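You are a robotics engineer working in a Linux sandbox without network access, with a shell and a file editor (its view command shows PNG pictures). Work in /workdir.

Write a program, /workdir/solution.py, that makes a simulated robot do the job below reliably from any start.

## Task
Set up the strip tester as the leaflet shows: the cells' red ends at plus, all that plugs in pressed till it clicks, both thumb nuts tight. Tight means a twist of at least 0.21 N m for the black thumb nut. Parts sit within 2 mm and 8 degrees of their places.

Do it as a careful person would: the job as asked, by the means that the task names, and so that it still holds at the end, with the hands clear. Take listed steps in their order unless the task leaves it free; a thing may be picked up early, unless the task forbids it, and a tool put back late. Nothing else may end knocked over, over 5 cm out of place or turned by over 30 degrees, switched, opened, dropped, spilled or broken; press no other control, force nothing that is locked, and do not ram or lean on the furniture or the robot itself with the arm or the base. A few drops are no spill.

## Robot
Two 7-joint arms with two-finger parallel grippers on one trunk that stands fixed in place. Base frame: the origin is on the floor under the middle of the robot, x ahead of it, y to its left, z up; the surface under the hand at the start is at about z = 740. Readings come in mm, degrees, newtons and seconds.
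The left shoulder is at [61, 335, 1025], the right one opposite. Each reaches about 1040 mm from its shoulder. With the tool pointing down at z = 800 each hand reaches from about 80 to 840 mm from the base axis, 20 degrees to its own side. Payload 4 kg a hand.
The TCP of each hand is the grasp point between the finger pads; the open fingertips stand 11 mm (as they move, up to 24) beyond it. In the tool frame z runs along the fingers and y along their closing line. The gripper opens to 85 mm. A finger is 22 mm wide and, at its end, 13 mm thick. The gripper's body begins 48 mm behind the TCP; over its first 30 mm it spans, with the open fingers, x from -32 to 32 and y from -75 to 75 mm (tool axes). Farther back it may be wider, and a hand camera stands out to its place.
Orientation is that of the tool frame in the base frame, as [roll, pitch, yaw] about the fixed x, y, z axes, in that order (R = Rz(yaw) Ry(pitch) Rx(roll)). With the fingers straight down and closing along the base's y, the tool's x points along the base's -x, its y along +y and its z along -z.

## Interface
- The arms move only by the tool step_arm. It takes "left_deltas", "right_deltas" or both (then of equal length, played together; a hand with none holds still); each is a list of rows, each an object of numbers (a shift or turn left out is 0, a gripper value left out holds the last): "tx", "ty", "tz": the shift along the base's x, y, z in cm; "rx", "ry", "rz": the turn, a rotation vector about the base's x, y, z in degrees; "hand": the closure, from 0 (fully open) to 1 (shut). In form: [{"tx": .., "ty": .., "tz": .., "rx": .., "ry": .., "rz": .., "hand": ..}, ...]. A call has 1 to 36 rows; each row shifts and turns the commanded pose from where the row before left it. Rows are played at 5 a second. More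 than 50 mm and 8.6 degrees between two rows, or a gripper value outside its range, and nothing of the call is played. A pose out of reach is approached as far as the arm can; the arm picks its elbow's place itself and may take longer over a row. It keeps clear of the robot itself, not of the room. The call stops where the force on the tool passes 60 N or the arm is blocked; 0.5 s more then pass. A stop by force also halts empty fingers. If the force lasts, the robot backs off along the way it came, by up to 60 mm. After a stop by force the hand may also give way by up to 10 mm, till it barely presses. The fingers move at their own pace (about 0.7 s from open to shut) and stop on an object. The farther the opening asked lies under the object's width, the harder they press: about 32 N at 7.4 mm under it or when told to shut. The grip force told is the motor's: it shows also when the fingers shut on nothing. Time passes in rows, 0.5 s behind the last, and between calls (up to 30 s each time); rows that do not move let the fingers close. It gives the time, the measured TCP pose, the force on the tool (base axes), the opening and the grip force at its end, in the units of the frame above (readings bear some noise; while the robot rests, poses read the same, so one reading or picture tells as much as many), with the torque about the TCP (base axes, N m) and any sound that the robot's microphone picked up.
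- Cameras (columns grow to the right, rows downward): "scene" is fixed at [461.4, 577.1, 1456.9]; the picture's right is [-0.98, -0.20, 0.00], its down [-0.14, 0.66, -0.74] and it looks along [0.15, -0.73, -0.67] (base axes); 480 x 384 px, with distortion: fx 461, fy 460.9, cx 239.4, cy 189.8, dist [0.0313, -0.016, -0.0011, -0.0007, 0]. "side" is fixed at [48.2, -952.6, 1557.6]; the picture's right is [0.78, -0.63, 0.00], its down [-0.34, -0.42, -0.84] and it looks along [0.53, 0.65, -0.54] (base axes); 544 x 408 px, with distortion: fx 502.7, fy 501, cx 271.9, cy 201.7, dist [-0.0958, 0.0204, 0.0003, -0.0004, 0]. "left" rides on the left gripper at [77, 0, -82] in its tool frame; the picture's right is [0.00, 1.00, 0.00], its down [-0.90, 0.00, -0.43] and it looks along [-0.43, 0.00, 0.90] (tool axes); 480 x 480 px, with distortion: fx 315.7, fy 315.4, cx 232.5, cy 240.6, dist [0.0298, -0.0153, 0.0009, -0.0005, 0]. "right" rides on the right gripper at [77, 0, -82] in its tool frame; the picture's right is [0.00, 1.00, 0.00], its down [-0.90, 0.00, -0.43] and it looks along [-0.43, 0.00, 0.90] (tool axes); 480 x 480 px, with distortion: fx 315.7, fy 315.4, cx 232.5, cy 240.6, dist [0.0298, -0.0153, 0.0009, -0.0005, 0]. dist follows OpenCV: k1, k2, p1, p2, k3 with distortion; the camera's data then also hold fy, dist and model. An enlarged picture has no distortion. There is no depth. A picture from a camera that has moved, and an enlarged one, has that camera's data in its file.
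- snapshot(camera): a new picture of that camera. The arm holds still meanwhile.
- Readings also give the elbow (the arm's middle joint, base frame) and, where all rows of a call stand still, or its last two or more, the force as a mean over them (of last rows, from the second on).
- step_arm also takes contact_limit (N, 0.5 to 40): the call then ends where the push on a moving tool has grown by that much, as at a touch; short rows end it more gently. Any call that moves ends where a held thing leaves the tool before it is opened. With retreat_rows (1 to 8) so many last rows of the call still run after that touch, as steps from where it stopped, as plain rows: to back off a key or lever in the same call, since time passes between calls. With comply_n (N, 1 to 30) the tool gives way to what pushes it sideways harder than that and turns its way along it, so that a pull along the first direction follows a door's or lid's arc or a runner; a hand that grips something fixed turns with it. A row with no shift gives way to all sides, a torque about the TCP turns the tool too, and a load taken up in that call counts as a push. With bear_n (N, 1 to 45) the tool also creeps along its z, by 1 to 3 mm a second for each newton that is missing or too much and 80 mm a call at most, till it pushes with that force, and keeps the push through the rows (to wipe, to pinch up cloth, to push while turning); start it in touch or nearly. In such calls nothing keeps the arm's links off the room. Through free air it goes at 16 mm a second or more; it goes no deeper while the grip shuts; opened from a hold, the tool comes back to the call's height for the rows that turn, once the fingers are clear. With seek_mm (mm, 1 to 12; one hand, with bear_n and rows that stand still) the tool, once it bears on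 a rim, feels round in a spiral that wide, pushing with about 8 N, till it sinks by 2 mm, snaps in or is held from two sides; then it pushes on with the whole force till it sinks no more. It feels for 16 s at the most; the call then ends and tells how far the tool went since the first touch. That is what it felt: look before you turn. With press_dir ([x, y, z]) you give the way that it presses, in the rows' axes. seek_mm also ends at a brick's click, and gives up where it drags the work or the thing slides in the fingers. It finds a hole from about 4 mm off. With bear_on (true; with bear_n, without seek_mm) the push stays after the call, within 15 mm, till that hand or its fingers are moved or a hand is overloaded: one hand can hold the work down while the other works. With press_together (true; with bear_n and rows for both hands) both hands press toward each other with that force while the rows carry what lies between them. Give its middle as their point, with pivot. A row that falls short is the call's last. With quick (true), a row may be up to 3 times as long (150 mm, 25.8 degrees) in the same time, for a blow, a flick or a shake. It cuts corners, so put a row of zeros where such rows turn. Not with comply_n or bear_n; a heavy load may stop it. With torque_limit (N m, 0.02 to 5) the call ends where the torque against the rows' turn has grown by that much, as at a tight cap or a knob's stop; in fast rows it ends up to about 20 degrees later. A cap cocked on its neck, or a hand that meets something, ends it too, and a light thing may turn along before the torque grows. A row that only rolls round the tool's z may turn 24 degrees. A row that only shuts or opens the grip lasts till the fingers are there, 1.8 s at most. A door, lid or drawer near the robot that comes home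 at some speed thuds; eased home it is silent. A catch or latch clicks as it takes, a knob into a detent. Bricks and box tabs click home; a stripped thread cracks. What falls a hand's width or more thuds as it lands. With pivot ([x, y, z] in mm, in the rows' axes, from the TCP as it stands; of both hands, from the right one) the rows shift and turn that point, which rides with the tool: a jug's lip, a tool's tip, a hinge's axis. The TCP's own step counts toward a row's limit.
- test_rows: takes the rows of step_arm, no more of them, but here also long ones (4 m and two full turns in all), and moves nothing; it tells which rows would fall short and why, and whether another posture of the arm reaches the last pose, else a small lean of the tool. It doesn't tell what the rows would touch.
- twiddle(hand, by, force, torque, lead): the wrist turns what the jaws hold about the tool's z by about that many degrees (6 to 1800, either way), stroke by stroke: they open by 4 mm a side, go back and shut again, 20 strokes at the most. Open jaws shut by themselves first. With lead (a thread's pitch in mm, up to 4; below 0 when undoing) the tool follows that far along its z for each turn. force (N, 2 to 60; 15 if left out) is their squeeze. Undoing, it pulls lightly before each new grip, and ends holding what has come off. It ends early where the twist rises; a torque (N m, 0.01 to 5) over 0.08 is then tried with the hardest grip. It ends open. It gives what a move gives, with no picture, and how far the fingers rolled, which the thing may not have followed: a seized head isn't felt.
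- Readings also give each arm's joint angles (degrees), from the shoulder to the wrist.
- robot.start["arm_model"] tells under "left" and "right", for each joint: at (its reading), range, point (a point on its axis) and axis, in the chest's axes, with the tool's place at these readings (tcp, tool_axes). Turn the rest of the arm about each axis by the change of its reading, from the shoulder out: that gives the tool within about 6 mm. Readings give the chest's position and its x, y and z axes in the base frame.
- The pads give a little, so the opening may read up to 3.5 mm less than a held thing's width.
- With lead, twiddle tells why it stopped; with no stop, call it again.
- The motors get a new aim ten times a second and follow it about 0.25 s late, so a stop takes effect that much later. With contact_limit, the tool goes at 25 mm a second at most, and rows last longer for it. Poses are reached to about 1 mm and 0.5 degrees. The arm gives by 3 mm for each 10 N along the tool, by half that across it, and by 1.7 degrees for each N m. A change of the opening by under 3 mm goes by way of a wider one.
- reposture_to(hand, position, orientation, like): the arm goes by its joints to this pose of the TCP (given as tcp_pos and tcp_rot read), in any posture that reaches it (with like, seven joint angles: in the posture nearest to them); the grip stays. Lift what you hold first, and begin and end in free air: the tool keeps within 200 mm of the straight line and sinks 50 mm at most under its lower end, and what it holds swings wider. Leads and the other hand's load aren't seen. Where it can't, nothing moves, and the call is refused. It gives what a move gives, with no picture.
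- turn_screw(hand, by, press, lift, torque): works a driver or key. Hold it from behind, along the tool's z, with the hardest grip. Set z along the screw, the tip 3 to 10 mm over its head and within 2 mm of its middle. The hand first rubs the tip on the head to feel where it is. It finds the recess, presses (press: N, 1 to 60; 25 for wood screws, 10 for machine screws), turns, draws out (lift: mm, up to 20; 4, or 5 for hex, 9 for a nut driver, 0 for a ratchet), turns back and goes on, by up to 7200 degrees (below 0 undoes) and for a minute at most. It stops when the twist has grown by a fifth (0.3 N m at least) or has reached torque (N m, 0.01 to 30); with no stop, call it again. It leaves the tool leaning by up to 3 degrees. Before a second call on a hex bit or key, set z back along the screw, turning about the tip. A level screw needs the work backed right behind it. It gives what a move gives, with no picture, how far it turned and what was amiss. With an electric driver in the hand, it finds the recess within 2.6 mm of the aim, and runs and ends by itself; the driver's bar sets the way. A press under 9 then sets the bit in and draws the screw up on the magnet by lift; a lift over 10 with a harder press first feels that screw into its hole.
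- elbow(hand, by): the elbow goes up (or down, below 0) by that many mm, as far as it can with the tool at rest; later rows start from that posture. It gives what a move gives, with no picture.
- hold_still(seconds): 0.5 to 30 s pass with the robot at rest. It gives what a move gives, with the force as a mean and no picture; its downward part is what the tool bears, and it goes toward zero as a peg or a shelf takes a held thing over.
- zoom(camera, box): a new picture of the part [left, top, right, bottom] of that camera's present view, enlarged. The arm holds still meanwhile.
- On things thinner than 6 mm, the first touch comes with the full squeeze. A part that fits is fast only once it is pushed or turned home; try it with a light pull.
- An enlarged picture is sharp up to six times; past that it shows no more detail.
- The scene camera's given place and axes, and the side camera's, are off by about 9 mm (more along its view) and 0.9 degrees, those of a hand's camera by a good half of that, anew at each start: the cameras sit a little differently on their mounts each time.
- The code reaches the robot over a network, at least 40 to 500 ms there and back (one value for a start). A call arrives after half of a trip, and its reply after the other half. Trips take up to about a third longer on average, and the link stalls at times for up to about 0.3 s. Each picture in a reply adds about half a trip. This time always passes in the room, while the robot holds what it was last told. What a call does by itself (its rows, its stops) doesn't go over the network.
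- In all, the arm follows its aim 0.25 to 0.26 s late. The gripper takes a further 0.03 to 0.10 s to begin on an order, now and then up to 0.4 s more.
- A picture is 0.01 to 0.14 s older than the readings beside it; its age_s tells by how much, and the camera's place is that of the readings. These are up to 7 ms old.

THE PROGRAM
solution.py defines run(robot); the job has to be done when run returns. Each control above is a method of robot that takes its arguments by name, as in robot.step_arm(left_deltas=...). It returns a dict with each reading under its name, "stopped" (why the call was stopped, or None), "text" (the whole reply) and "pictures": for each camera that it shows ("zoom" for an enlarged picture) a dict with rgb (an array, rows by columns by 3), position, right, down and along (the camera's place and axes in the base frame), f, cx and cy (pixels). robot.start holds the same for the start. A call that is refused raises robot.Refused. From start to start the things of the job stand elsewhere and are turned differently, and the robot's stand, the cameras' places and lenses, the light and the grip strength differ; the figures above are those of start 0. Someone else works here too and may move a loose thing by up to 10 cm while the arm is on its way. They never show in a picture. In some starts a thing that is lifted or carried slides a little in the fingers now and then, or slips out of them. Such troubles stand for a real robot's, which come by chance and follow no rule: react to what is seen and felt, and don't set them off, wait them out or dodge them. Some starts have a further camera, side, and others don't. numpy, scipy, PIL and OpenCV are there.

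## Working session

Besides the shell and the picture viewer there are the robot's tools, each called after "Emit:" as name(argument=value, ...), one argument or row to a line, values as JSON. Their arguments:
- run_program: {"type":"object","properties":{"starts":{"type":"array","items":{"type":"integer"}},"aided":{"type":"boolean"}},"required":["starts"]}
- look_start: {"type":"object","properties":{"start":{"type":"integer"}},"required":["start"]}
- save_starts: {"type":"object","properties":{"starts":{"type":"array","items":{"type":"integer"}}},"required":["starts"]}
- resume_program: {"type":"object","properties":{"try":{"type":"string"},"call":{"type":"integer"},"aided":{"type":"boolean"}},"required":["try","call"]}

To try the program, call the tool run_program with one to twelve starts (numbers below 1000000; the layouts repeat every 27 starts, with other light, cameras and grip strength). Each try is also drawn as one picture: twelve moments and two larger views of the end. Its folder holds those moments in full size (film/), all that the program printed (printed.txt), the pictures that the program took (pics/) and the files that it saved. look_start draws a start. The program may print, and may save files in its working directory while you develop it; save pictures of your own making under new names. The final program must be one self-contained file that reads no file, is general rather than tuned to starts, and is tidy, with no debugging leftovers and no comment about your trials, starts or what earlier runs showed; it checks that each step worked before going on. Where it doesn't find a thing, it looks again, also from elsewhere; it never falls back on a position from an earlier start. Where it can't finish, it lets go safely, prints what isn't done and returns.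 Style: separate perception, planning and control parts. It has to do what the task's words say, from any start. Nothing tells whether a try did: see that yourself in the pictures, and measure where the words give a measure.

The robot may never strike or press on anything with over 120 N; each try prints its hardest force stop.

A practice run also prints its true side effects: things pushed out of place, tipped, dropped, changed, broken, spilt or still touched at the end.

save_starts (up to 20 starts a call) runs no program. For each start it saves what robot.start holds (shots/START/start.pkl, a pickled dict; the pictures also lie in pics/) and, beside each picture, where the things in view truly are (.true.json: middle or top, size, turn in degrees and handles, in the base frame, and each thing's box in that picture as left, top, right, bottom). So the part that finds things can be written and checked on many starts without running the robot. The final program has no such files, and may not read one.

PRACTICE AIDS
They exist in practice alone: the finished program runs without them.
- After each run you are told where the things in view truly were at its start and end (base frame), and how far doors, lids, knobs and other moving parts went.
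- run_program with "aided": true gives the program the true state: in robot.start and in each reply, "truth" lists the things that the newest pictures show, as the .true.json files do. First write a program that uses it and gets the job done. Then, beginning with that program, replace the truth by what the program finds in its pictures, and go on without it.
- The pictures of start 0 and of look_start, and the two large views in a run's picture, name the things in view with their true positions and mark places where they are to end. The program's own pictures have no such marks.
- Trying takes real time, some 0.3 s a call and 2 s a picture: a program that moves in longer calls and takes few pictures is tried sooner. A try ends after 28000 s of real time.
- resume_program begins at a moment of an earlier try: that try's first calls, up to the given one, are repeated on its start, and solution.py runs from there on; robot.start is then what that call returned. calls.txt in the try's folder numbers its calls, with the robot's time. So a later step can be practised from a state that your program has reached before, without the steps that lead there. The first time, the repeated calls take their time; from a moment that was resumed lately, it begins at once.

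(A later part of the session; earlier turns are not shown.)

```bash
cd /workdir && cat src/p3_kit* src/p7_bench*
```

```text
# ======================================================================================
# The kit: shapes of the tester and of its parts, and where the leaflet puts them
# ======================================================================================

TABLE = 740.0
DECK = TABLE + 34.0

# Places on the tester: x from its front to its back, y to the left, from the middle of the deck.
RAIL_X, ROW_X = 34.0, -44.0
SOCKETS = {"fuse": (ROW_X, -14), "relay": (ROW_X, -47), "green lamp": (ROW_X, -83), "red lamp": (ROW_X, -117)}
SLOTS = np.arange(-2.5, 3) * 21
POSTS = (-104, 104)
CELL_BAYS = (39.5, 105.5)
THREAD_PITCH = 1.25
NUT_TRAVEL = 7.5

HALF_TURNS = [(0, 0, 0), (0, 0, 180)]
ROUND = [(0, 0, angle) for angle in range(0, 360, 15)]


class Tint:
    """A range of colours: two colour differences and brightness, all relative to the tester's deck.

    printed is the share of the surface that is covered with fine print.
    """

    def __init__(self, red_green, yellow_blue, brightness, printed=0.0):
        self.printed = printed
        self.low, self.high = np.array([red_green, yellow_blue, brightness], np.float32).T

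    def likeness(self, colours):
        r, g, b = np.moveaxis(colours, -1, 0)
        light = (r + g + b) / 3
        features = ((r - g) / (light + 0.1), ((r + g) / 2 - b) / (light + 0.1), light)
        off = sum(np.maximum(np.maximum(low - f, f - high), 0) ** 2
                  for f, low, high in zip(features, self.low, self.high))
        return np.exp(-off / 0.1 ** 2)


class Pinch:
    """Two opposite faces that the fingers can hold: the axis between them and the box that they bound."""

    def __init__(self, axis, solid, slides=(-4, 0, 4)):
        self.axis, self.slides = axis, slides
        self.low, self.high = solid.corners.min(0), solid.corners.max(0)


class Kind:
    """A sort of part or fixture.

    tints pairs colour ranges with points inside it. turns are the rotations that leave it alike.
    tumbles are the ways that it may lie after a fall, perches those in which it may rest on a holder.
    lead is how far it travels in its guide on the tester, and clicks whether it snaps home there.
    """

    def __init__(self, name, shape, tints=(), turns=HALF_TURNS, pinches=(), tumbles=(), perches=(),
                 lead=0.0, clicks=False):
        self.name, self.shape, self.pinches, self.lead, self.clicks = name, shape, pinches, lead, clicks
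        self.tints = [(tint, np.array(points, float)) for tint, points in tints]
        self.turns = Pose.stack([Pose(R=turn(vector)) for vector in turns])
        main = shape.solids[0]
        self.core = np.vstack([main.centre + share * (main.corners[::len(main.corners) // 8] - main.centre) for share in (0.15, 0.5, 0.85)])
        self.body = spread_out(np.vstack([shape.corners, shape.points, self.core]), 48)
        self.gyration = np.sqrt(self.body.var(0).sum() - self.body.var(0))
        self.upright = self.resting((0, 0, 0))
        self.tumbles = [self.resting(vector) for vector in tumbles]
        self.perches = [self.resting(vector, lift) for vector, lift in perches]

    def swatches(self, eye):
        """Each tint with its points, and which of those no other solid of the part hides from an eye."""
        return [(tint, points, ~np.any([solid.hides(eye, points) & (solid.distance(points) > 0.1)
                                        for solid in self.shape.solids[:2]], axis=0)) for tint, points in self.tints]

    def resting(self, vector, lift=0.0):
        """The pose, turned so, in which its lowest point is lift over the table and its middle over the origin."""
        R = turn(vector)
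        return Pose([*-(R @ self.shape.centre)[:2], TABLE + lift - (self.shape.corners @ R[2]).min()], R)


def both_signs(*values):
    return list(itertools.product(*[(-value, value) for value in values]))


def lattice(x, y, z):
    return list(itertools.product(x, y, z))


def plug_in(name, body, plug, tint, pins=()):
    """A box on a plug."""
    x, y, _ = body.corners.max(0) - 3
    return Kind(name, Shape([body, plug, *pins]), [(tint, lattice((-x, 0, x), (-y, y), [body.centre[2]])), PLUG],
                pinches=[Pinch(0, body), Pinch(1, body)], tumbles=[(90, 0, 0), (0, 90, 0), (180, 0, 0)],
                lead=7, clicks=True)


def lamp(name, tint):
    """A dome on a plug."""
    body = lathe([(10.3, 7), (10.3, 17), (9.8, 20.1), (8.3, 22.9), (6.1, 25.1), (3.2, 26.5), (0.9, 27)], sides=24)
    return Kind(name, Shape([body, cylinder(7, (0, 7), sides=16)], creases=False),
                [(tint, lattice((-4, 4), (-4, 4), (12, 19))), PLUG], ROUND, [Pinch(1, box(0.1, 20, (7, 19)), (-6, 0, 6))],
                [(90, 0, 0)], lead=7, clicks=True)


def wheel(name, radius, bore, height, tint, points, lead):
    """A cylinder with a bore, alike from both ends."""
    marks = circle(bore, height / 2) + circle(bore, -height / 2, facing=-1)
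    flips = [turn_vector(turn(vector) @ turn([180, 0, 0])) for vector in ROUND]
    return Kind(name, Shape([cylinder(radius, (-height / 2, height / 2))], marks), [(tint, points)], ROUND + flips,
                [Pinch(1, box(0.1, 2 * radius, height), (-8, 0, 8))], [(90, 0, 0)], lead=lead)


WHITE = Tint((-0.08, 0.08), (-0.08, 0.12), (0.7, 2))
PLUG = (Tint((-0.3, 0.2), (-0.4, 0.2), (0, 0.55)), lattice((-4, 4), (-1, 1), [2.5]))

BLOCK = plug_in("probe block", box(30, 18, (7, 20)), box(21, 12, (0, 7)), Tint((0.25, 0.8), (0.15, 0.65), (0.2, 0.75)),
                [cylinder(1.25, (20, 25), at, 6) for at in both_signs(5.5, 4.5)])
RELAY = plug_in("relay", box(27.6, 19.8, (7.5, 36.8)), box(20, 14, (0, 7.5)), Tint((-0.7, -0.16), (-1.3, -0.42), (0.2, 0.8)))
FUSE = plug_in("fuse", box(23.6, 11.8, (7.5, 24.5)), box(17, 7, (0, 7.5)), Tint((0.05, 0.5), (0.55, 1.5), (0.3, 1.1)))
GREEN_LAMP = lamp("green lamp", Tint((-1.5, -0.55), (0, 0.6), (0.2, 0.8)))
RED_LAMP = lamp("red lamp", Tint((0.8, 2.2), (0.3, 1.2), (0.2, 0.8)))
NUT = wheel("thumb nut", 13.8, 4.2, 15, Tint((-0.15, 0.15), (-0.15, 0.15), (0, 0.42)),
            lattice((-6, 6), (-6, 6), [0]), lead=8.5)
SLEEVE = wheel("spacer sleeve", 8.95, 5.3, 33, Tint((-0.3, 0.1), (-0.35, 0.15), (0.2, 1.5)),
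               lattice((-4.5, 4.5), (-4.5, 4.5), [15]), lead=57)
STOP = Kind("end stop",
            Shape([box((-5, 14), 48, (0, 32)), *[box((-14, -5), y, (0, 32)) for y in ((-24, -17.5), (17.5, 24))]],
                  [edge for y in (-12, 12) for edge in circle(3.7, 32, (4.5, y)) + circle(3.7, 0, (4.5, y), -1)]),
            [(WHITE, lattice((0, 9), (-20, -4, 4, 20), [30]))], [(0, 0, 0)],
            [Pinch(1, box(28, 48, (0, 32))), Pinch(0, box((-5, 14), 12, (0, 32)), [0])],
            [(0, 90, 0), (0, -90, 0), (90, 0, 0), (-90, 0, 0), (180, 0, 0)], lead=9)
STRIP = Kind("sample strip",
             Shape([box(125, 34, (3.8, 5.4)), box(124, 28, (0, 3.8))],
                   [edge for x in SLOTS for edge in oblong(5.4, 6, 5.4, (x + 1, -3.9)) + oblong(3.2, 8, 5.4, (x - 8.3, -3.4))]
                   + [edge for x in SLOTS[1:] - 10.5 for edge in outline([(x, -15, 5.4), (x, 15, 5.4)])]),
             [(Tint((-0.12, 0.03), (-0.2, 0.03), (0.55, 1.3), 0.2), lattice(SLOTS, (3, 9), [5.4])),
              (Tint((-0.2, 0.2), (-0.2, 0.2), (0, 0.55)), lattice(SLOTS + 1, [-3.9], [5.4]))], [(0, 0, 0)],
             [Pinch(1, box(124, 34, (0, 5.6)), range(-50, 51, 10))],
             perches=[((0, 0, 0), 12), ((0, 0, 0), 5), ((0, 9, 0), 0), ((0, -9, 0), 0), ((18, 0, 0), 0), ((-18, 0, 0), 0)],
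             lead=6)
PLATE = Kind("press plate", Shape([box(238, 48, (0, 8))], [edge for x in POSTS for edge in circle(5, 8, (x, 0))]),
             [(Tint((-0.3, 0), (-0.3, 0.03), (0.5, 1.4)), lattice((-90, -45, 0, 45, 90), (-15, 15), [4]))],
             pinches=[Pinch(1, box(238, 48, (0, 8)), range(-60, 61, 15))],
             perches=[((0, 0, 0), 12), ((0, 4, 0), 0), ((26, 0, 0), 0)], lead=24)
CELL = Kind("cell", Shape([Solid(cylinder(7, (-25, 25), sides=24).corners[:, ::-1])]),
            [(Tint((-1.2, -0.35), (-0.6, -0.1), (0.2, 0.9)), lattice((-20, -10, 0, 7), (-2, 2), [0])),
             (Tint((0.6, 2.2), (0.2, 1.2), (0.2, 0.9)), lattice((17, 21), (-2, 2), [0]))],
            [(angle, 0, 0) for angle in range(0, 360, 15)], [Pinch(1, box(50, 14, 0.1), (-8, 0, 8))],
            perches=[((0, 0, 0), 4)], lead=11, clicks=True)

HOLDERS = [
    Kind("cell holder",
         Shape([box(90, 68, (0, 4)), *[box(4, 6, (4, 12), at[:2]) for at in lattice((-34.5, -15.5, 15.5, 34.5), (-20, 20), [0])]],
               creases=False), [(WHITE, lattice((-40, 0, 40), (-30, 30), [4]))]),
    Kind("strip holder", Shape([box(40, 144, (0, 4)), box(12, 124, (4, 12))], creases=False),
         [(WHITE, lattice((-15, 15), (-68, 68), [4]))]),
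    Kind("plate holder", Shape([box(32, 180, (0, 4)), *[box(30, 10, (4, 12), (0, y)) for y in (-60, 60)]], creases=False),
         [(Tint((-0.25, 0.08), (-0.25, 0.12), (0.6, 2)), lattice([0], (-75, -30, 30, 75), [4]))])]

# How the flat parts rest on their holders, where leaning fingers have room to take them.
SEATS = {(STRIP, HOLDERS[1]): [Pose([0, 0, 12], about_z(heading)) for heading in (90, -90)],
         (PLATE, HOLDERS[2]): [Pose([0, 0, 12], about_z(90))]}

TESTER_MARKS = Shape([box(148, 276, (-34, 0)), box(30.7, 125.8, (0, 8), (RAIL_X, 0)),
                      box(24.4, 14.5, (0, 8), SOCKETS["fuse"]), box(28.5, 22.5, (0, 8), SOCKETS["relay"]),
                      cylinder(11.9, (0, 8), SOCKETS["green lamp"]), cylinder(11.9, (0, 8), SOCKETS["red lamp"]),
                      *[box(21.8, 2.5, (0, 15.5), (ROW_X, y - 29.1)) for y in CELL_BAYS]], creases=False)
TESTER = Kind("tester", Shape([*TESTER_MARKS.solids,
                               *[box(24, 22, (-34, -28), (0, y)) for y in (-149, 149)],
                               *[cylinder(4, (0, 57), (RAIL_X, y), 12) for y in POSTS],
                               *[cylinder(3, (0, 9), (RAIL_X + x, y), 8) for x, y in both_signs(12, 74.5)],
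                               *[box(22, 60, (0, 3), (ROW_X, y)) for y in CELL_BAYS],
                               *[box(22, 2.5, (0, 15.5), (ROW_X, y + 28)) for y in CELL_BAYS],
                               *[box(4, 6, (0, 14), (ROW_X + x, bay + y)) for bay in CELL_BAYS for x, y in both_signs(8.5, 19)]],
                              spacing=6, creases=False))


def place(x, y, z, heading=0):
    return Pose([x, y, z], about_z(heading))


# The leaflet's steps in their order; each lists kinds and their places on the tester.
LEAFLET = [[(BLOCK, place(RAIL_X, y, 1)) for y in SLOTS],
           [(STOP, place(RAIL_X, 69.4 * side, 0, 90 * side)) for side in (-1, 1)],
           [(STRIP, place(RAIL_X, 0, 26, -90))],
           [(SLEEVE, place(RAIL_X, y, 16.5)) for y in POSTS],
           [(PLATE, place(RAIL_X, 0, 33, 90))],
           [(NUT, place(RAIL_X, y, 56)) for y in POSTS],
           [(CELL, place(ROW_X, y, 10, -90)) for y in CELL_BAYS],
           [(kind, place(*SOCKETS[kind.name], 1)) for kind in (FUSE, RELAY)],
           [(kind, place(*SOCKETS[kind.name], 1)) for kind in (GREEN_LAMP, RED_LAMP)]]
# How far to each side of the tester its kit is laid out, and how far the survey sees.
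KIT_WIDTH, SURVEY_WIDTH = 395, 480


def stereo_points(a, b, nearest=110.0, focal=260.0, size=520, band=65, margin=15):
    """Points in space that two views, taken side by side, both show. They are matched in overlapping bands of rows."""
    base = b.pose.p - a.pose.p
    down = unit(np.cross(a.pose.R[:, 2] + b.pose.R[:, 2], base))
    axes = np.c_[unit(base), down, np.cross(unit(base), down)]
    span = 16 * int(focal * np.linalg.norm(base) / nearest / 16 + 1)
    matcher = cv2.StereoSGBM_create(0, span, 3, 216, 864, 1, 31, 12, 60, 2, cv2.STEREO_SGBM_MODE_HH4)

    def covariance(p, q):
        return cv2.blur(p * q, (9, 7)) - cv2.blur(p, (9, 7)) * cv2.blur(q, (9, 7))

    def points_in(top):
        u, v = np.float32(np.meshgrid(np.arange(size + span), np.arange(band + 2 * margin)))
        rays = np.dstack([(u - size / 2 - span) / focal, (v + top - margin - size / 2) / focal, np.ones_like(u)]) @ axes.T
        images, masks, greys = [], [], []
        for view in (a, b):
            pixels = view.project(view.pose.p + rays)
            images.append(view.sample(view.rgb, pixels))
            masks.append(cv2.erode(view.sample(view.clear, pixels, cv2.INTER_NEAREST), np.ones((7, 7))))
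            greys.append(cv2.GaussianBlur(images[-1].mean(2, dtype=np.float32), (0, 0), 0.8))
        shift = matcher.compute(*images).astype(np.float32) / 16
        one, other = greys[0], cv2.remap(greys[1], u - shift, v, cv2.INTER_LINEAR)
        alike = covariance(one, other) / np.sqrt((covariance(one, one) + 4) * (covariance(other, other) + 4))
        shared = masks[0] & cv2.remap(masks[1], u - shift, v, cv2.INTER_NEAREST)
        sure = (shift > 5) & (shared > 0) & (alike > 0.85) & (np.abs(cv2.Sobel(one, -1, 1, 0)) > 24)
        sure[:margin] = sure[-margin:] = False
        return a.pose.p + rays[sure] * focal * np.linalg.norm(base) / shift[sure, None]

    return np.vstack([points_in(top) for top in range(0, size, band)])


class Bench:
    """What is known to be on the table: the tester, fixtures, loose and fitted parts, and other clutter."""

    LOW, SIZE = np.array([-340, -620]), (760, 1240)

    def __init__(self, tester):
        self.tester = Part(TESTER, tester)
        self.fixtures, self.loose, self.fitted = [], [], []
        self.corner = np.round(tester.p[:2]).astype(int) + self.LOW
        self.clutter = np.zeros(self.SIZE, np.float32)
        self.extent = self.tester.corners[:, :2]

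    @property
    def fixed(self):
        return [self.tester, *self.fixtures, *self.fitted]

    @property
    def solid(self):
        """The things whose shapes are known well."""
        return [self.tester, *self.fitted, *self.loose]

    @property
    def missing(self):
        """How many parts of each kind are neither fitted nor known to lie about."""
        wanted = collections.Counter(kind for step in LEAFLET for kind, _ in step)
        return wanted - collections.Counter(part.kind for part in self.fitted + self.loose)

    @property
    def strays(self):
        """The loose parts that lie on the tester."""
        return [part for part in self.loose if (np.abs(self.tester.pose.local(part.pose.apply(part.kind.core)) - [0, 0, 60])
                                                < [72, 136, 60]).all(1).any()]

    def trust(self, part):
        """The score of a find, lessened where it lies so far aside that it may belong to other work."""
        return part.score * (1 if abs(self.tester.pose.local(part.centre)[1]) < KIT_WIDTH else 0.8)

    def cells(self, points):
        index = np.rint(points[..., :2] - self.corner).astype(np.int32)
        return np.clip(index[..., 0], 0, self.SIZE[0] - 1), np.clip(index[..., 1], 0, self.SIZE[1] - 1)

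    def heights(self, things):
        """Map of the things' tops, one cell to a square millimetre."""
        heights = np.zeros(self.SIZE, np.float32)
        for thing in things:
            points = thing.tops
            np.maximum.at(heights, self.cells(points), points[:, 2])
        return heights

    def ground(self):
        """A function that gives the height of what a falling part would land on under some points."""
        heights = np.maximum(self.heights(self.fixed + self.loose), np.where(self.clutter > TABLE + 50, self.clutter, TABLE))
        return lambda points: heights[self.cells(points)]

    def map_clutter(self, points):
        """Enter as obstacles the points that stand on the table in clusters and belong to no known thing."""
        points = points[(points[:, 2] > TABLE + 10) & (np.abs(points[:, :2] - self.corner - np.array(self.SIZE) / 2)
                                                       < np.array(self.SIZE) / 2).all(1)]
        points = points[cKDTree(points).query(points, [14])[0][:, 0] < 6]
        known = grown(self.heights(self.fixed + self.loose), 12)
        points = points[known[self.cells(points)] == 0]
        np.maximum.at(self.clutter, self.cells(points), points[:, 2])
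        self.clutter = grown(self.clutter, 3)
        _, label, statistics, _ = cv2.connectedComponentsWithStats((self.clutter > 0).astype(np.uint8))
        self.clutter[statistics[label, cv2.CC_STAT_AREA] < 190] = 0
        self.clutter = cv2.erode(self.clutter, np.ones((5, 5)))
        # What stands tall behind the tester is taken to go on rising where the cameras lose sight of it.
        back = self.clutter[self.cells(self.tester.corners)[0].max():]
        rise = 2.0 * np.arange(len(back))[:, None]
        ramp = np.maximum.accumulate(np.where(back > TABLE + 50, back - rise, -np.inf)) + rise
        ramp = cv2.morphologyEx(np.maximum(ramp, 0).astype(np.float32), cv2.MORPH_CLOSE, np.ones((1, 41)))
        np.maximum(back, np.minimum(ramp - 15, TABLE + 320), out=back)
        unseen = np.abs(np.arange(self.SIZE[1]) + self.LOW[1]) > SURVEY_WIDTH
        self.clutter[:, unseen] = np.maximum(self.clutter[:, unseen], TABLE + 130)

    def loosen(self, point):
        """Note that a plugged part near a point has come unlatched. The strip has to come off blocks that need a press."""
        for part in self.fitted:
            part.slack |= part.kind.clicks and np.linalg.norm(part.centre - point) < 60
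        if any(part.kind is BLOCK and part.slack for part in self.fitted) and all(part.kind is not PLATE for part in self.fitted):
            self.loose += [part for part in self.fitted if part.kind is STRIP]
            self.fitted = [part for part in self.fitted if part.kind is not STRIP]

    def add_loose(self, parts):
        """Enter parts that were found, and take them out of the clutter."""
        self.loose += parts
        self.clutter[(grown(self.heights(parts), 12) > 0) & (self.clutter < TABLE + 50)] = 0
        self.extent = np.vstack([self.extent, *[part.centre[:2] for part in parts]])


def grown(heights, radius, start=0):
    """A height map with everything on it widened by a radius; start is the radius that it has been widened by."""
    for step in range(start, radius):
        heights = cv2.dilate(heights, cv2.getStructuringElement(cv2.MORPH_RECT if step % 5 in (0, 3) else cv2.MORPH_CROSS, (3, 3)))
    return heights
```

```bash
cd /workdir && cat src/p8_plan*
```

```text
# ======================================================================================
# Planning: grasps, routes and viewpoints
# ======================================================================================

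BLOCKED = 60.0
REGRASP = 5.0
STEEPEST_LEAN = 63.0
STROKE_STEP = 8


class Relief:
    """The heights of everything on the bench, for telling how much room the hand has."""

    RADII = np.array([0, 1, 2, 3, 5, 7, 10, 14, 20, 30])

    def __init__(self, bench, without=None, sleeved=()):
        """without is a thing to leave out; so are the posts inside the sleeved poses."""
        self.bench = bench
        things = [thing for thing in bench.fixed + bench.loose if thing is not without]
        heights = np.maximum(bench.heights(things), bench.clutter)
        for pose in sleeved:
            cv2.circle(heights, tuple(map(int, bench.cells(pose.p)[::-1])), 7, DECK, -1)
        fragile = grown(bench.heights([thing for thing in bench.fitted if thing.kind.clicks and thing is not without]), 1)
        self.layers = [np.maximum(heights, fragile) + 0.3]
        for inner, outer in zip(self.RADII[:-2], self.RADII[1:-1]):
            self.layers.append(grown(self.layers[-1], outer, inner) + np.float32(0.7 * (outer - inner)))

    def crowding(self, tools, points, pads):
        """The cost of each tool pose for how near it brings the hand to the table and to things."""
        def cost(world):
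            height, cells = world[..., 2], self.bench.cells(world)
            pose, point = np.nonzero(height < self.layers[-1][cells])
            near = cells[0][pose, point], cells[1][pose, point]
            room = self.RADII[sum(height[pose, point] >= layer[near] for layer in self.layers)]
            each = np.interp(room - pads[point], [-9, -4, 0, 1, 2, 3, 5, 7, 10, 14], [45, 22, 9, 6, 3, 1.6, 0.7, 0.35, 0.15, 0])
            each[room == 0] = BLOCKED
            worst = np.zeros(len(world))
            np.maximum.at(worst, pose, each)
            over_table = (height - 0.4 * pads).min(1) - TABLE
            return (0.004 * np.bincount(pose, each, len(world)) + worst
                    + np.interp(over_table, [0.5, 0.9, 1.5, 2.5, 4], [9 * BLOCKED, 4, 1.2, 0.4, 0]))

        return tools.measure(points, cost)

    def shortfall(self, tools, points, margin=20):
        """How far tool poses must rise for the points that ride with them to pass everything by a margin."""
        def rise(world):
            return (np.maximum(layer[self.bench.cells(world)], TABLE + 0.7 * margin) - world[..., 2]).max(-1)

        layer = self.layers[np.searchsorted(self.RADII, margin)]
        return tools.measure(points, rise) if tools.p.ndim > 1 else rise(tools.apply(points))


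class Grasps:
    """Ways to hold a part: tool poses in the part's frame, with the widths held and costs for a poor hold."""

    def __init__(self, poses, widths, costs):
        self.poses, self.widths, self.costs = poses, np.asarray(widths, float), np.asarray(costs, float)

    def __getitem__(self, index):
        return Grasps(self.poses[index], self.widths[index], self.costs[index])


def pinch_grasps(kind, pinch):
    """The grasps on one pair of faces, without those that the part's symmetry repeats."""
    middle, half = (pinch.low + pinch.high) / 2, (pinch.high - pinch.low) / 2
    closing, along = np.eye(3)[pinch.axis], np.eye(3)[1 - pinch.axis]
    width, length, height = 2 * half @ closing, half @ along, half[2]
    face = np.array([middle + u * along + v * UP for u in np.linspace(-length, length, int(1.5 * length) + 1)
                     for v in np.linspace(-height, height, int(1.5 * height) + 1)])
    turned, poses = [], []
    for angle, sign in itertools.product(np.radians(np.arange(0, 360, 10)), (1, -1)):
        inward = np.sin(angle) * along - np.cos(angle) * UP
        R = np.c_[np.cross(sign * closing, inward), sign * closing, inward]
        if any(np.abs(alike - R).max((1, 2)).min() < 1e-3 for alike in turned):
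            continue
        turned.append(kind.turns.R @ R)
        depth = height * abs(np.cos(angle)) + min(length, PAD_HALF_WIDTH + 2) * abs(np.sin(angle))
        for slide in pinch.slides:
            past = (slide - np.clip(slide, -length, length)) * np.sin(angle)
            poses += [Pose(middle + slide * along + (tip - past - fingertip(width)) * inward, R)
                      for tip in np.linspace(-0.5 * depth, depth + 6, 11)]
    poses = Pose.stack(poses)

    def contact(on_pad):
        short = fingertip(width) - on_pad[..., 2]
        touch = np.clip(np.minimum(np.minimum(short, 34 - short), PAD_HALF_WIDTH - np.abs(on_pad[..., 0])) / 3, 0, 1) + 1e-9
        return np.c_[touch @ face, touch.sum(1)]

    moment, area = np.hsplit(poses.inverse().measure(face, contact), [3])
    centre, hold = moment / area, np.minimum(area[:, 0] / (0.75 * area.max()), 1)
    lopsided = np.abs((centre - kind.shape.centre) @ along) / (5 + 0.45 * length)
    points, pads = hand_points(round(width + 2))
    near = np.flatnonzero(points[:, 2] > -95)[::3]
    usable = hold > 0.18
    usable[usable] = poses[usable].measure(points[near], lambda placed: (kind.shape.distance(placed) - 0.5 * pads[near]).min(1)) > 0
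    return Grasps(poses, np.full(len(hold), width), 4 * (1 - hold) ** 3 + lopsided ** 2)[usable]


@functools.lru_cache(maxsize=None)
def grasps_of(kind):
    sets = [pinch_grasps(kind, pinch) for pinch in kind.pinches]
    poses = Pose(np.vstack([grasps.poses.p for grasps in sets]), np.vstack([grasps.poses.R for grasps in sets]))
    return Grasps(poses, np.concatenate([grasps.widths for grasps in sets]), np.concatenate([grasps.costs for grasps in sets]))


def with_crowding(base, tools, widths, relief, keeps):
    """Costs of tool poses that hold these widths, with their crowding added.

    The hand is checked ever more finely, and each time only so many poses are kept in each column.
    """
    costs = base.copy()
    for stride, kept in zip((23, 5, 1), keeps):
        for width in np.unique(widths):
            chosen = np.isfinite(costs) & (widths == width)
            points, pads = hand_points(round(width + 6), round(width))
            costs[chosen] = base[chosen] + relief.crowding(tools[chosen], points[::stride], pads[::stride])
        costs[(costs > base + 2 * BLOCKED) | (costs.argsort(0).argsort(0) >= kept)] = np.inf
    return costs


def stances(arm, kind, pose, grasps, relief, fitting=False, rough=False):
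    """For each grasp, the cost and tool pose of the arm's best way to hold a part that has this pose.

    fitting is true where the pose is the part's place on the tester. rough checks fewer points of the hand.
    """
    tools = (pose @ kind.turns)[:, None] @ grasps.poses[None]
    costs = np.full(tools.p.shape[:2], np.inf)
    index = np.nonzero(tools.R[..., 2, 2] < -np.cos(np.radians(STEEPEST_LEAN)))
    if len(index[0]):
        rise, centre = kind.lead + 4 if fitting else 10, pose.apply(kind.shape.centre)
        pivot = np.r_[centre[:2], pose.apply(kind.shape.corners)[:, 2].min()] if fitting else centre
        raised, tipped = arm.eased(tools[index].raised(rise), pivot + rise * UP)
        tool = raised.raised(-rise)
        cost = (arm.strain(raised) + np.where(tipped < (9 if fitting else 12), (tipped / (2 if fitting else 3)) ** 2, np.inf)
                + (angle_between(tool.R[..., 2], -UP) / 45) ** 2 + np.abs(arm.posture(tool)[2] - arm.joints[6]) / 700)
        tools.p[index], tools.R[index], costs[index] = tool.p, tool.R, cost
        costs = with_crowding(costs, tools, grasps.widths, relief, (8, 2) if rough else (12, 3, 1))
    best = costs.argmin(0), np.arange(costs.shape[1])
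    return costs[best], tools[best]


class Move:
    """One carry: the arm, the part, the tool pose and width to take it with, and where it goes.

    Without a goal the part is only fetched to some free spot, however it comes to sit in the fingers.
    """

    def __init__(self, cost, arm, part, pick, width, goal=None, fitting=False):
        self.cost, self.arm, self.part, self.pick, self.width = cost, arm, part, pick, width
        self.goal, self.fitting = goal, fitting


def cheapest(moves):
    return min((move for move in moves if move and np.isfinite(move.cost)), key=lambda move: move.cost, default=None)


def direct_move(bench, arms, parts, goals, busy, fitting=True):
    """The cheapest move that takes one of the parts straight to one of the goals, or None. busy is the arm at work."""
    kind, moves = parts[0].kind, []
    relief = Relief(bench, parts[0] if len(parts) == 1 else None, goals * (fitting and kind is SLEEVE))
    grasps = grasps_of(kind)
    puts = {arm: np.array([stances(arm, kind, goal, grasps, relief, fitting)[0] for goal in goals]) + grasps.costs
            for arm in arms}
    for part in parts:
        relief = Relief(bench, part)
        for arm, put in puts.items():
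            useful = np.flatnonzero(put.min(0) < min(put.min() + 20, 3 * BLOCKED))
            if len(useful):
                costs, picks = stances(arm, kind, part.pose, grasps[useful], relief)
                costs = costs + put[:, useful] + 0.6 * (arm is not busy)
                goal, best = np.unravel_index(costs.argmin(), costs.shape)
                moves.append(Move(costs[goal, best], arm, part, picks[best], grasps.widths[useful[best]], goals[goal], fitting))
    return cheapest(moves)


def loose_holds(part, R):
    """The holds that a tool, turned so, can take on a part, whether or not they are on two faces.

    Gives rows of the TCP's place from the part's middle in the tool's axes, the width, and a cost for a poor hold.
    """
    shape, local = part.kind.shape, Pose(part.centre, R).inverse() @ part.pose
    corners = local.apply(shape.corners)
    xs, zs = np.arange(corners[:, 0].min() - 17, corners[:, 0].max() + 18), np.arange(corners[:, 2].min(), corners[:, 2].max() + 5)[:42]
    x, z = np.meshgrid(xs, zs, indexing="ij")
    windows = np.arange(11, len(xs) - 11, 4)[:, None] + np.arange(-11, 12)
    sides = [np.max([solid.top(Pose([0, 0, 500], turn([90 * sign, 0, 0])) @ local, x, -sign * z) for solid in shape.solids[:3]], 0)[windows] - 500
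             for sign in (1, -1)]
    (high, *higher), (low, *lower) = ([np.maximum.accumulate(side[:, k:23 - k].max(1), 1)[:, 4 - k:len(zs) - k] for k in (0, 2, 4)] for side in sides)
    width = high + low
    slope, taper = width - higher[0] - lower[0], np.minimum(width - higher[1] - lower[1], 8)
    i, j = np.nonzero((width > 4) & (width < 70) & (slope < 2.2) & (np.arange(width.shape[1]) % 2 == 0))
    touch = [(side[i] > outer[i, j, None, None] - 1) & (zs <= zs[4 + j, None, None]) for side, outer in zip(sides, (high, low))]
    one, other = (np.c_[(mask.sum(2) * xs[windows[i]]).sum(1), 0 * i, mask.sum(1) @ zs] / mask.sum((1, 2))[:, None] for mask in touch)
    lever = (one + other) / 2 @ np.cross(R[2], [0, 1, 0]) / (10 + 0.4 * shape.radius)
    cost = slope[i, j] ** 2 + taper[i, j] / 4 + 2 * lever ** 2 + 5 * ((one - other) ** 2).sum(1) / width[i, j] ** 2
    return np.c_[xs[windows[i, 11]], (high - low)[i, j] / 2, zs[4 + j] - fingertip(width[i, j]), width[i, j], cost]


def fetching_move(bench, arms, part, busy):
    """The cheapest way to get hold of a part anyhow, so as to fetch it out of a tight place; or None."""
    longest = part.pose.R[:, np.ptp(part.kind.body, axis=0).argmax()]
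    turns = about_z(np.degrees(np.arctan2(longest[1], longest[0]))) @ attitudes(15, (15, 30, 45, 58))
    holds = [loose_holds(part, R) for R in turns]
    R, holds = np.repeat(turns, list(map(len, holds)), 0), np.vstack(holds)
    tools, widths = Pose(part.centre, R) @ Pose(holds[:, :3]), 2 * np.ceil(holds[:, 3] / 2)
    relief, moves = Relief(bench, part), []
    for arm in arms:
        costs = holds[:, 4] + arm.strain(tools.raised(10)) + (angle_between(R[:, :, 2], -UP) / 45) ** 2 + 0.6 * (arm is not busy)
        costs = with_crowding(costs, tools, widths, relief, (3000, 300, 1))
        moves.append(Move(costs.min() + 3 * REGRASP, arm, part, tools[costs.argmin()], widths[costs.argmin()]))
    return cheapest(moves)


def rest_poses(bench, part, rests):
    """Poses in which a part could be put down: the given ones, turned all round, on the roomiest spots among the things."""
    kind, things = part.kind, [thing for thing in bench.fixed + bench.loose if thing is not part]
    free = np.maximum(bench.heights(things), bench.clutter) == 0
    within = np.zeros(bench.SIZE, np.uint8)
    cv2.fillConvexPoly(within, cv2.convexHull(np.stack(bench.cells(bench.extent)[::-1], 1)), 1)
    room = np.minimum(cv2.distanceTransform(free.astype(np.uint8), cv2.DIST_L2, 3),
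                      cv2.distanceTransform(within, cv2.DIST_L2, 3) * 2 + 15 * within)
    spots = 5 * np.argwhere(room[::5, ::5] > 12) + bench.corner
    poses, alike = [], []
    for rest, heading in itertools.product(rests, range(0, 360, 30)):
        pose = Pose(R=about_z(heading)) @ rest
        if len(spots) and not any(np.abs(R - pose.R).max((1, 2)).min() < 1e-3 for R in alike):
            alike.append(pose.R @ kind.turns.R)
            space = room[bench.cells(spots[:, None] + pose.apply(kind.body)[:, :2])].min(1)
            merit = np.minimum(space, 40) - 0.04 * np.linalg.norm(spots - bench.tester.pose.apply([-170, 0, 0])[:2], axis=1)
            merit[space < 6] = -np.inf
            for _ in range(3):
                if np.isfinite(merit.max()):
                    poses.append(pose.shifted([*spots[merit.argmax()], 0]))
                    merit[np.linalg.norm(spots - spots[merit.argmax()], axis=1) < 110] = -np.inf
    return poses


def seat_poses(bench, part):
    """Poses in which a part could be put back on its holder, if no other part is in the way there."""
    poses = [holder.pose @ seat for holder in bench.fixtures for seat in SEATS.get((part.kind, holder.kind), [])]
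    taken = grown(bench.heights([other for other in bench.loose if other is not part]), 3) > TABLE + 10
    return [pose for pose in poses if not taken[bench.cells(Part(part.kind, pose).tops)].any()]


def spare_stance(bench, arm, held):
    """The best tool pose for putting down what the hand holds, in the attitude that it has; or None."""
    relief, part = Relief(bench), Part(held.kind, arm.pose @ held.pose)
    tips = arm.pose.apply(hand_points(round(arm.opening))[0])[:, 2].min()
    rest = held.kind.resting(turn_vector(part.pose.R), max(part.corners[:, 2].min() - tips + 3, 0))
    tools = [pose @ held.pose.inverse() for pose in rest_poses(bench, part, [rest])]
    tools += [tool.swung(about_z(angle), tool.apply(held.centre)) for tool in tools for angle in (90, 180, 270)
              if angle == 180 or held.kind.shape.radius < 30]
    if not tools:
        return None
    tools = Pose.stack(tools)
    costs = arm.strain(tools.raised(20)) + relief.crowding(tools, *bulk([arm.opening, arm.opening + 12]))
    costs += np.linalg.norm(tools.p - arm.pose.p, axis=1) / 200 + np.linalg.norm(tools.R - arm.pose.R, axis=(1, 2)) / 2
    return tools[costs.argmin()] if costs.min() < BLOCKED else None


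def staged_move(bench, arms, part, goals, busy):
    """The first move of the cheapest way to a goal on which the part is put down and taken anew, or None."""
    kind, relief = part.kind, Relief(bench, part, goals * (part.kind is SLEEVE))
    tumbled = (part.pose @ kind.turns).tilt.min() > 45
    rests = rest_poses(bench, part, [kind.upright] + kind.tumbles * int(tumbled)) + seat_poses(bench, part)
    if not rests:
        return None
    grasps = grasps_of(kind)[::2]

    def holds(pose, **options):
        return np.concatenate([stances(arm, kind, pose, grasps, relief, **options)[0] + grasps.costs / 2 for arm in arms])

    between = np.array([holds(rest, rough=True) for rest in rests])
    onward = (between + np.min([holds(goal, fitting=True) for goal in goals], axis=0)).min(1) + REGRASP
    onward = np.minimum(onward, (between + (between + onward[:, None]).min(0)).min(1) + REGRASP)
    costs, moves = (between + holds(part.pose)).min(1) + onward, []
    for index in np.argsort(costs)[:2]:
        move = np.isfinite(costs[index]) and direct_move(bench, arms, [part], [rests[index]], busy, False)
        if move:
            move.cost += onward[index]
            moves.append(move)
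    return cheapest(moves)


def cramped(bench, arms, part):
    """Whether there is no good way to take a part by two of its faces where it lies."""
    grasps, relief = grasps_of(part.kind), Relief(bench, part)
    return min((stances(arm, part.kind, part.pose, grasps, relief)[0] + grasps.costs).min() for arm in arms) > 6


def best_move(bench, arms, parts, goals, busy, direct=True):
    """The next move toward getting one of the parts to one of the goals, or None. Unless direct, it ends on the table."""
    move = direct_move(bench, arms, parts, goals, busy) if direct else None
    if not move or move.cost > 10:
        move = cheapest([move, *[staged_move(bench, arms, part, goals, busy) for part in parts[:2]]])
    if not move or move.cost > 3 * REGRASP:
        move = cheapest([move, *[fetching_move(bench, arms, part, busy) for part in parts[:2] if cramped(bench, arms, part)]])
    return move
```

```bash
cd /workdir && cat src/p8b_route* src/p9_rig*
```

```text
def open_places(bench):
    """For each step of the leaflet, the kinds and poses of the places that are still empty."""
    places = [[(kind, bench.tester.pose @ pose) for kind, pose in step] for step in LEAFLET]
    return [[(kind, pose) for kind, pose in step if not any(part.kind is kind and part.sits_at(pose, 9, 9) for part in bench.fitted)]
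            for step in places]


def next_places(bench):
    """The kind to fit next by the leaflet, and the places that are open to it.

    The row of blocks grows outward from one slot, so that no block has to go between two others.
    The strip goes midway between the end stops, which have some play.
    """
    step = next(filter(None, open_places(bench)))
    kind = step[0][0]
    places = [pose for other, pose in step if other is kind]
    if kind is BLOCK:
        places = ([pose for pose in places if any(np.linalg.norm(part.pose.p - pose.p) < 25 for part in bench.fitted)]
                  or [min(places, key=lambda pose: abs(pose.p[1]))])
    if kind is STRIP:
        middle = np.mean([part.pose.p for part in bench.fitted if part.kind is STOP], axis=0)
        places = [Pose([*middle[:2], pose.p[2]], pose.R) for pose in places]
    return kind, places


def way_out(tool):
    """The direction, as nearly straight up as can be, in which open fingers come off a part."""
    return unit(UP - tool.R[2, 1] * tool.R[:, 1])


def roomy_opening(relief, tool, width):
    """The opening that leaves the fingers most room on both sides, toward the part and toward its neighbours."""
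    width = round(width)
    return min((width + extra for extra in (6, 9, 13, 18)), key=lambda opening: 8 / (opening - width)
               + relief.crowding(tool[None], *hand_points(opening, width))[0])


def bulk(openings, held=None):
    """Sparse points in the tool's frame on the hand, at these openings, and on what it holds; and their pads."""
    points, pads = hand_points(4 * int(max(openings) / 4 + 1), 4 * int(min(openings) / 4))
    keep = (pads > 0) & (np.arange(len(pads)) % 2 == 0) | (np.arange(len(pads)) % 5 == 0)
    cargo = held.pose.apply(held.kind.shape.points[::4]) if held else np.zeros((0, 3))
    return np.vstack([points[keep], cargo]), np.r_[pads[keep], np.zeros(len(cargo))]


def route(relief, arm, goal, points, pads):
    """Rows of poses that take the hand and its load through free air to a goal, slowly where room is short."""
    def cost(legs):
        poses = Pose.stack([pose for leg in legs for pose in in_rows(leg, 16)])
        tight = np.clip(relief.shortfall(poses, points) / 20, 0, 2)
        flipping = np.clip(5 - arm.posture(poses)[3].min(), 0, 12)
        return (0.1 * len(tight) + 0.5 * tight.sum() + np.minimum(arm.strain(poses), 8).max() + flipping
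                + relief.crowding(poses[tight > 0], points, pads + 5).sum())

    top = max(arm.aim.p[2], goal.p[2])
    detours = [[Pose([end.p[0] - pull, end.p[1], top + lift], end.R) for end in (arm.aim, goal)]
               for lift in (0, 20, 45, 80, 140) for pull in (0, 50, 110, 180)]
    rows = []
    for leg in min((arm.legs([*corners, goal]) for corners in [[], *detours]), key=cost):
        if max(leg[0].gap(leg[-1])) > 0.5 or not rows:
            tight = relief.shortfall(Pose.stack(leg), points) > 0
            for k in range(len(leg) - 1):
                rows += in_rows(leg[k:k + 2], 16, 4.2) if tight[k:k + 2].any() else in_rows(leg[k:k + 2])
            rows.append(leg[-1])
    return rows


def hover(relief, arm, tool, points):
    """A pose in free air from which the camera sees what lies between the fingers at a tool pose."""
    pose = arm.drawn_in(tool.shifted(25 * UP - 60 * tool.R[:, 2]))
    return arm.drawn_in(pose.raised(np.clip(relief.shortfall(pose, points, 10), 0, 40)))


@functools.lru_cache(maxsize=None)
def attitudes(step, leans):
    """Tool orientations all round, step degrees apart: upright, and leaning by so much to all sides."""
    leans = [(0, 0)] + [(lean * np.cos(a), lean * np.sin(a)) for lean in leans for a in np.arange(12) * np.pi / 6]
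    return np.array([tool_axes(yaw, lean) for yaw in range(-180, 180, step) for lean in leans])


def vantages(arm, target, sight, distance):
    """Tool poses from which the camera sees a target at a distance, with costs for strain and for missing a line of sight."""
    R = attitudes(20, (12, 24, 36))
    lines = R @ [-0.26, 0, 0.966]
    poses = Pose(target - distance * lines - R @ CAMERA_MOUNT.p, R)
    return poses, arm.strain(poses) + (angle_between(lines, sight) / 15) ** 2 + np.abs(arm.posture(poses)[2] - arm.joints[6]) / 120


def vantage(relief, arm, target, sight, distance):
    """The best free pose for looking at a target along a line of sight, and its cost."""
    poses, costs = vantages(arm, target, sight, distance)
    costs = costs + np.where(relief.shortfall(poses, bulk([FULL_OPENING])[0]) > -5, np.inf, 0)
    return poses[costs.argmin()], costs.min()


def survey_stations(arm, tester):
    """Tool poses for two rows of views, three each, that cover the arm's half of the table from well above it."""
    def station(x, y, yaw, lean):
        R = tool_axes(arm.side * yaw, (lean, 0))
        return Pose(tester.apply([x, arm.side * y, 306]) - R @ CAMERA_MOUNT.p, R)

    return [station(-250, y, 25, 0) for y in (270, 160, 50)], [station(10, y, 165, 20) for y in (50, 160, 270)]


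def tester_station(arm, tester):
    """The tool pose for a close view of the tester."""
    for lean in range(0, 40, 4):
        R = tool_axes(arm.side * 90, (lean, 0))
        pose = Pose(tester.apply([0, -10, 0]) - R @ (CAMERA_MOUNT.p + [-72, 0, 229]), R)
        if arm.strain(pose) < 1:
            break
    return pose


def scout_stations(arm, tester):
    """Two tool poses side by side, clear of the leaflets, that show the leaflets and what lies at their feet."""
    poses, costs = vantages(arm, tester.apply([150, arm.side * 270, 0]), [0.5, 0, -0.87], 420)
    beside = poses.shifted(50 * poses.R[:, :, 1])
    safe = (poses.p[:, 2] > TABLE + 210) & (np.maximum(poses.p[:, 0], beside.p[:, 0]) < tester.p[0] + 20)
    best = np.where(safe, costs + arm.strain(beside), np.inf).argmin()
    return poses[best], beside[best]


def holding_stance(relief, arm, held, goal, fitting):
    """The cost and tool pose for bringing a part, as it is held, to a goal."""
    costs, tools = stances(arm, held.kind, goal, Grasps(held.pose.inverse()[None], [held.width], [0]), relief, fitting)
    return costs[0], tools[0]


def best_seat(bench, arm, held):
    """The pose on its holder to which a part is best brought as it is held, or None."""
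    relief = Relief(bench)
    return min(seat_poses(bench, held), key=lambda seat: holding_stance(relief, arm, held, seat, False)[0], default=None)


def tips_at(height, lean, opening):
    """A tool pose, leaning by so many degrees, whose fingertips come down to a height over the origin."""
    R, side = tool_axes(0, (lean, 0)), PAD_HALF_WIDTH if lean >= 0 else -PAD_HALF_WIDTH
    return Pose([-side * (1 - abs(lean) / 45), 0, height] - R @ [side, 0, fingertip(opening)], R)


def ring(pose, step):
    """A pose turned clockwise about its own z, step by step, all the way round."""
    return Pose.stack([pose @ Pose(R=about_z(-angle)) for angle in range(0, 360, step)])


def pressing_stance(relief, arms, part):
    """The arm and tool pose with which shut fingertips best rest on top of a fitted part, or (None, None)."""
    top, options = Pose([*part.centre[:2], part.corners[:, 2].max()]), []
    for arm, lean in itertools.product(arms, range(-40, 41, 10)):
        tools = ring(top, 15) @ tips_at(0, lean, 0)
        costs = arm.strain(tools.raised(15)) + relief.crowding(tools, *hand_points(0)) + (lean / 25) ** 2
        options.append((costs.min(), arm, tools[costs.argmin()]))
    cost, arm, tool = min(options, key=lambda option: option[0])
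    return (arm, tool) if cost < BLOCKED else (None, None)


def nut_stroke(relief, arms, nut, busy):
    """The arm and the tool poses of the best clockwise stroke about a thumb nut's axis, or (None, None)."""
    options = []
    points, pads = hand_points(38, 28)
    for arm, lean in itertools.product(arms, (0, -12, 12, -22, 22, -32, 32, -42, 42)):
        tools = ring(nut, STROKE_STEP) @ tips_at(-4.5, lean, 28)
        costs = arm.strain(tools) + relief.crowding(tools, points[::3], pads[::3] + 2)
        for first, count in itertools.product(range(len(costs)), range(4, 32)):
            index = (first + np.arange(count)) % len(costs)
            cost = costs[index].max() + 0.3 * costs[index].mean() + 40 / count + abs(lean) / 60 + 0.3 * (arm is not busy)
            options.append((cost, arm, tools, index))
    cost, arm, tools, index = min(options, key=lambda option: option[0])
    return (arm, [tools[k] for k in index]) if cost < BLOCKED else (None, None)
# ======================================================================================
# Control: motions and pictures
# ======================================================================================

class Trouble(Exception):
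    """Something that keeps the job from going on."""


class Lost(Exception):
    """The part that was held has left the fingers."""


def closure(opening):
    return float(np.clip(1 - opening / FULL_OPENING, 0, 1))


class Rig:
    """Sends motions to the robot, takes pictures, and keeps the readings and the sounds heard."""

    def __init__(self, robot):
        self.robot = robot
        self.arms = [Arm(name, robot.start) for name in ("left", "right")]
        self.sounds = []

    def call(self, control, **arguments):
        reply = getattr(self.robot, control)(**arguments)
        for arm in self.arms:
            arm.read(reply)
        for line in reply["text"].splitlines():
            if line.startswith("heard:"):
                self.sounds += [sound.strip() for sound in line[6:].split(",")]
        return reply

    def heard(self, sound):
        """Whether that sound came since it was last asked for."""
        came = sound in self.sounds
        self.sounds = [other for other in self.sounds if other != sound]
        return came

    def follow(self, arm, steps, opening=None, **options):
        """Play one row for each step: a pose to go to, or an opening to wait for. Gives why it was stopped, or None.

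        opening is one that the fingers take on the way.
        """
        rows, aim = [], arm.aim
        for step in steps:
            if isinstance(step, Pose):
                change = [*(step.p - aim.p) / 10, *turn_vector(step.R @ aim.R.T)]
                rows.append(dict(zip(("tx", "ty", "tz", "rx", "ry", "rz"), map(float, change))))
                aim = step
            else:
                rows.append({"hand": closure(step)})
        if opening is not None:
            rows[0]["hand"] = closure(opening)
        for first in range(0, len(rows), 36):
            stopped = self.call("step_arm", **{f"{arm.name}_deltas": rows[first:first + 36]}, **options)["stopped"]
            if stopped:
                break
        arm.settle(None if stopped or "bear_n" in options else aim)
        return stopped

    def glide(self, arm, goal, opening=None):
        """Move straight to a goal, high over the table."""
        if self.follow(arm, in_rows(arm.legs([goal])[0]) + [arm.drawn_in(goal)], opening):
            raise Trouble(f"the {arm.name} arm was stopped on its way")

    def slide(self, arm, goal, stride, **options):
        """Move a short way along a straight line, by so many millimetres a row."""
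        return self.follow(arm, [arm.drawn_in(pose) for pose in in_rows([arm.aim, goal], stride, 4)], **options)

    def seek(self, arm, force, width):
        """Feel round for a hole below what the hand holds, and push it in."""
        self.follow(arm, [arm.aim] * 3, bear_n=force, seek_mm=width, press_dir=[0, 0, -1])

    def release(self, arm, opening, way):
        """Ease off, open the fingers, and shift the tool by way."""
        eased = arm.aim.shifted(arm.give * (np.linalg.norm(arm.force) > 3))
        self.follow(arm, [eased, opening, *map(arm.drawn_in, in_rows([eased, eased.shifted(way)], 10))])

    def still_holds(self, arm, held):
        """Whether the fingers hold a part as they did. Raises Lost where they are empty."""
        if abs(arm.opening - held.width) > 3.5:
            self.follow(arm, [0, 0])
        if arm.opening < 2.5:
            raise Lost
        return abs(arm.opening - held.width) <= 3.5

    def untangle(self, arm, always=False):
        """From high over the near side of the table, bring the arm home in its usual posture, unless it's there."""
        usual = arm.pose.gap(arm.home)[0] < 30 and arm.swivel < 28 and arm.joints[1] > 5 and not arm.twisted
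        if arm.pose.p[2] > TABLE + 220 and arm.pose.p[0] < arm.home.p[0] + 180 and (always or not usual):
            angles = Rotation.from_matrix(arm.home.R).as_euler("xyz", degrees=True)
            with contextlib.suppress(self.robot.Refused):
                self.call("reposture_to", hand=arm.name, position=arm.home.p.tolist(), orientation=angles.tolist(),
                          like=arm.HOME_JOINTS)
            arm.settle(None)

    def picture(self, arm, centre=None, radius=None):
        """A picture by a hand's camera: the whole view, or enlarged to a radius about a point."""
        corner, size = np.zeros(2), PICTURE_SIZE
        if radius:
            seen = (arm.pose @ arm.camera).local(centre)
            size = int(np.clip(2 * arm.focal * radius / max(seen[2], 1.0), 80, PICTURE_SIZE))
            corner = np.clip(seen[:2] / max(seen[2], 1.0) * arm.focal + arm.principal - size / 2, 0, PICTURE_SIZE - size)
        left, top = map(int, corner)
        return View(self.robot.zoom(camera=arm.name, box=[left, top, left + size, top + size])["pictures"]["zoom"], arm)

    def room_views(self):
        """New pictures by all the cameras."""
        return [View(self.robot.snapshot(camera=name)["pictures"][name]) for name in self.robot.start["pictures"]]
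```

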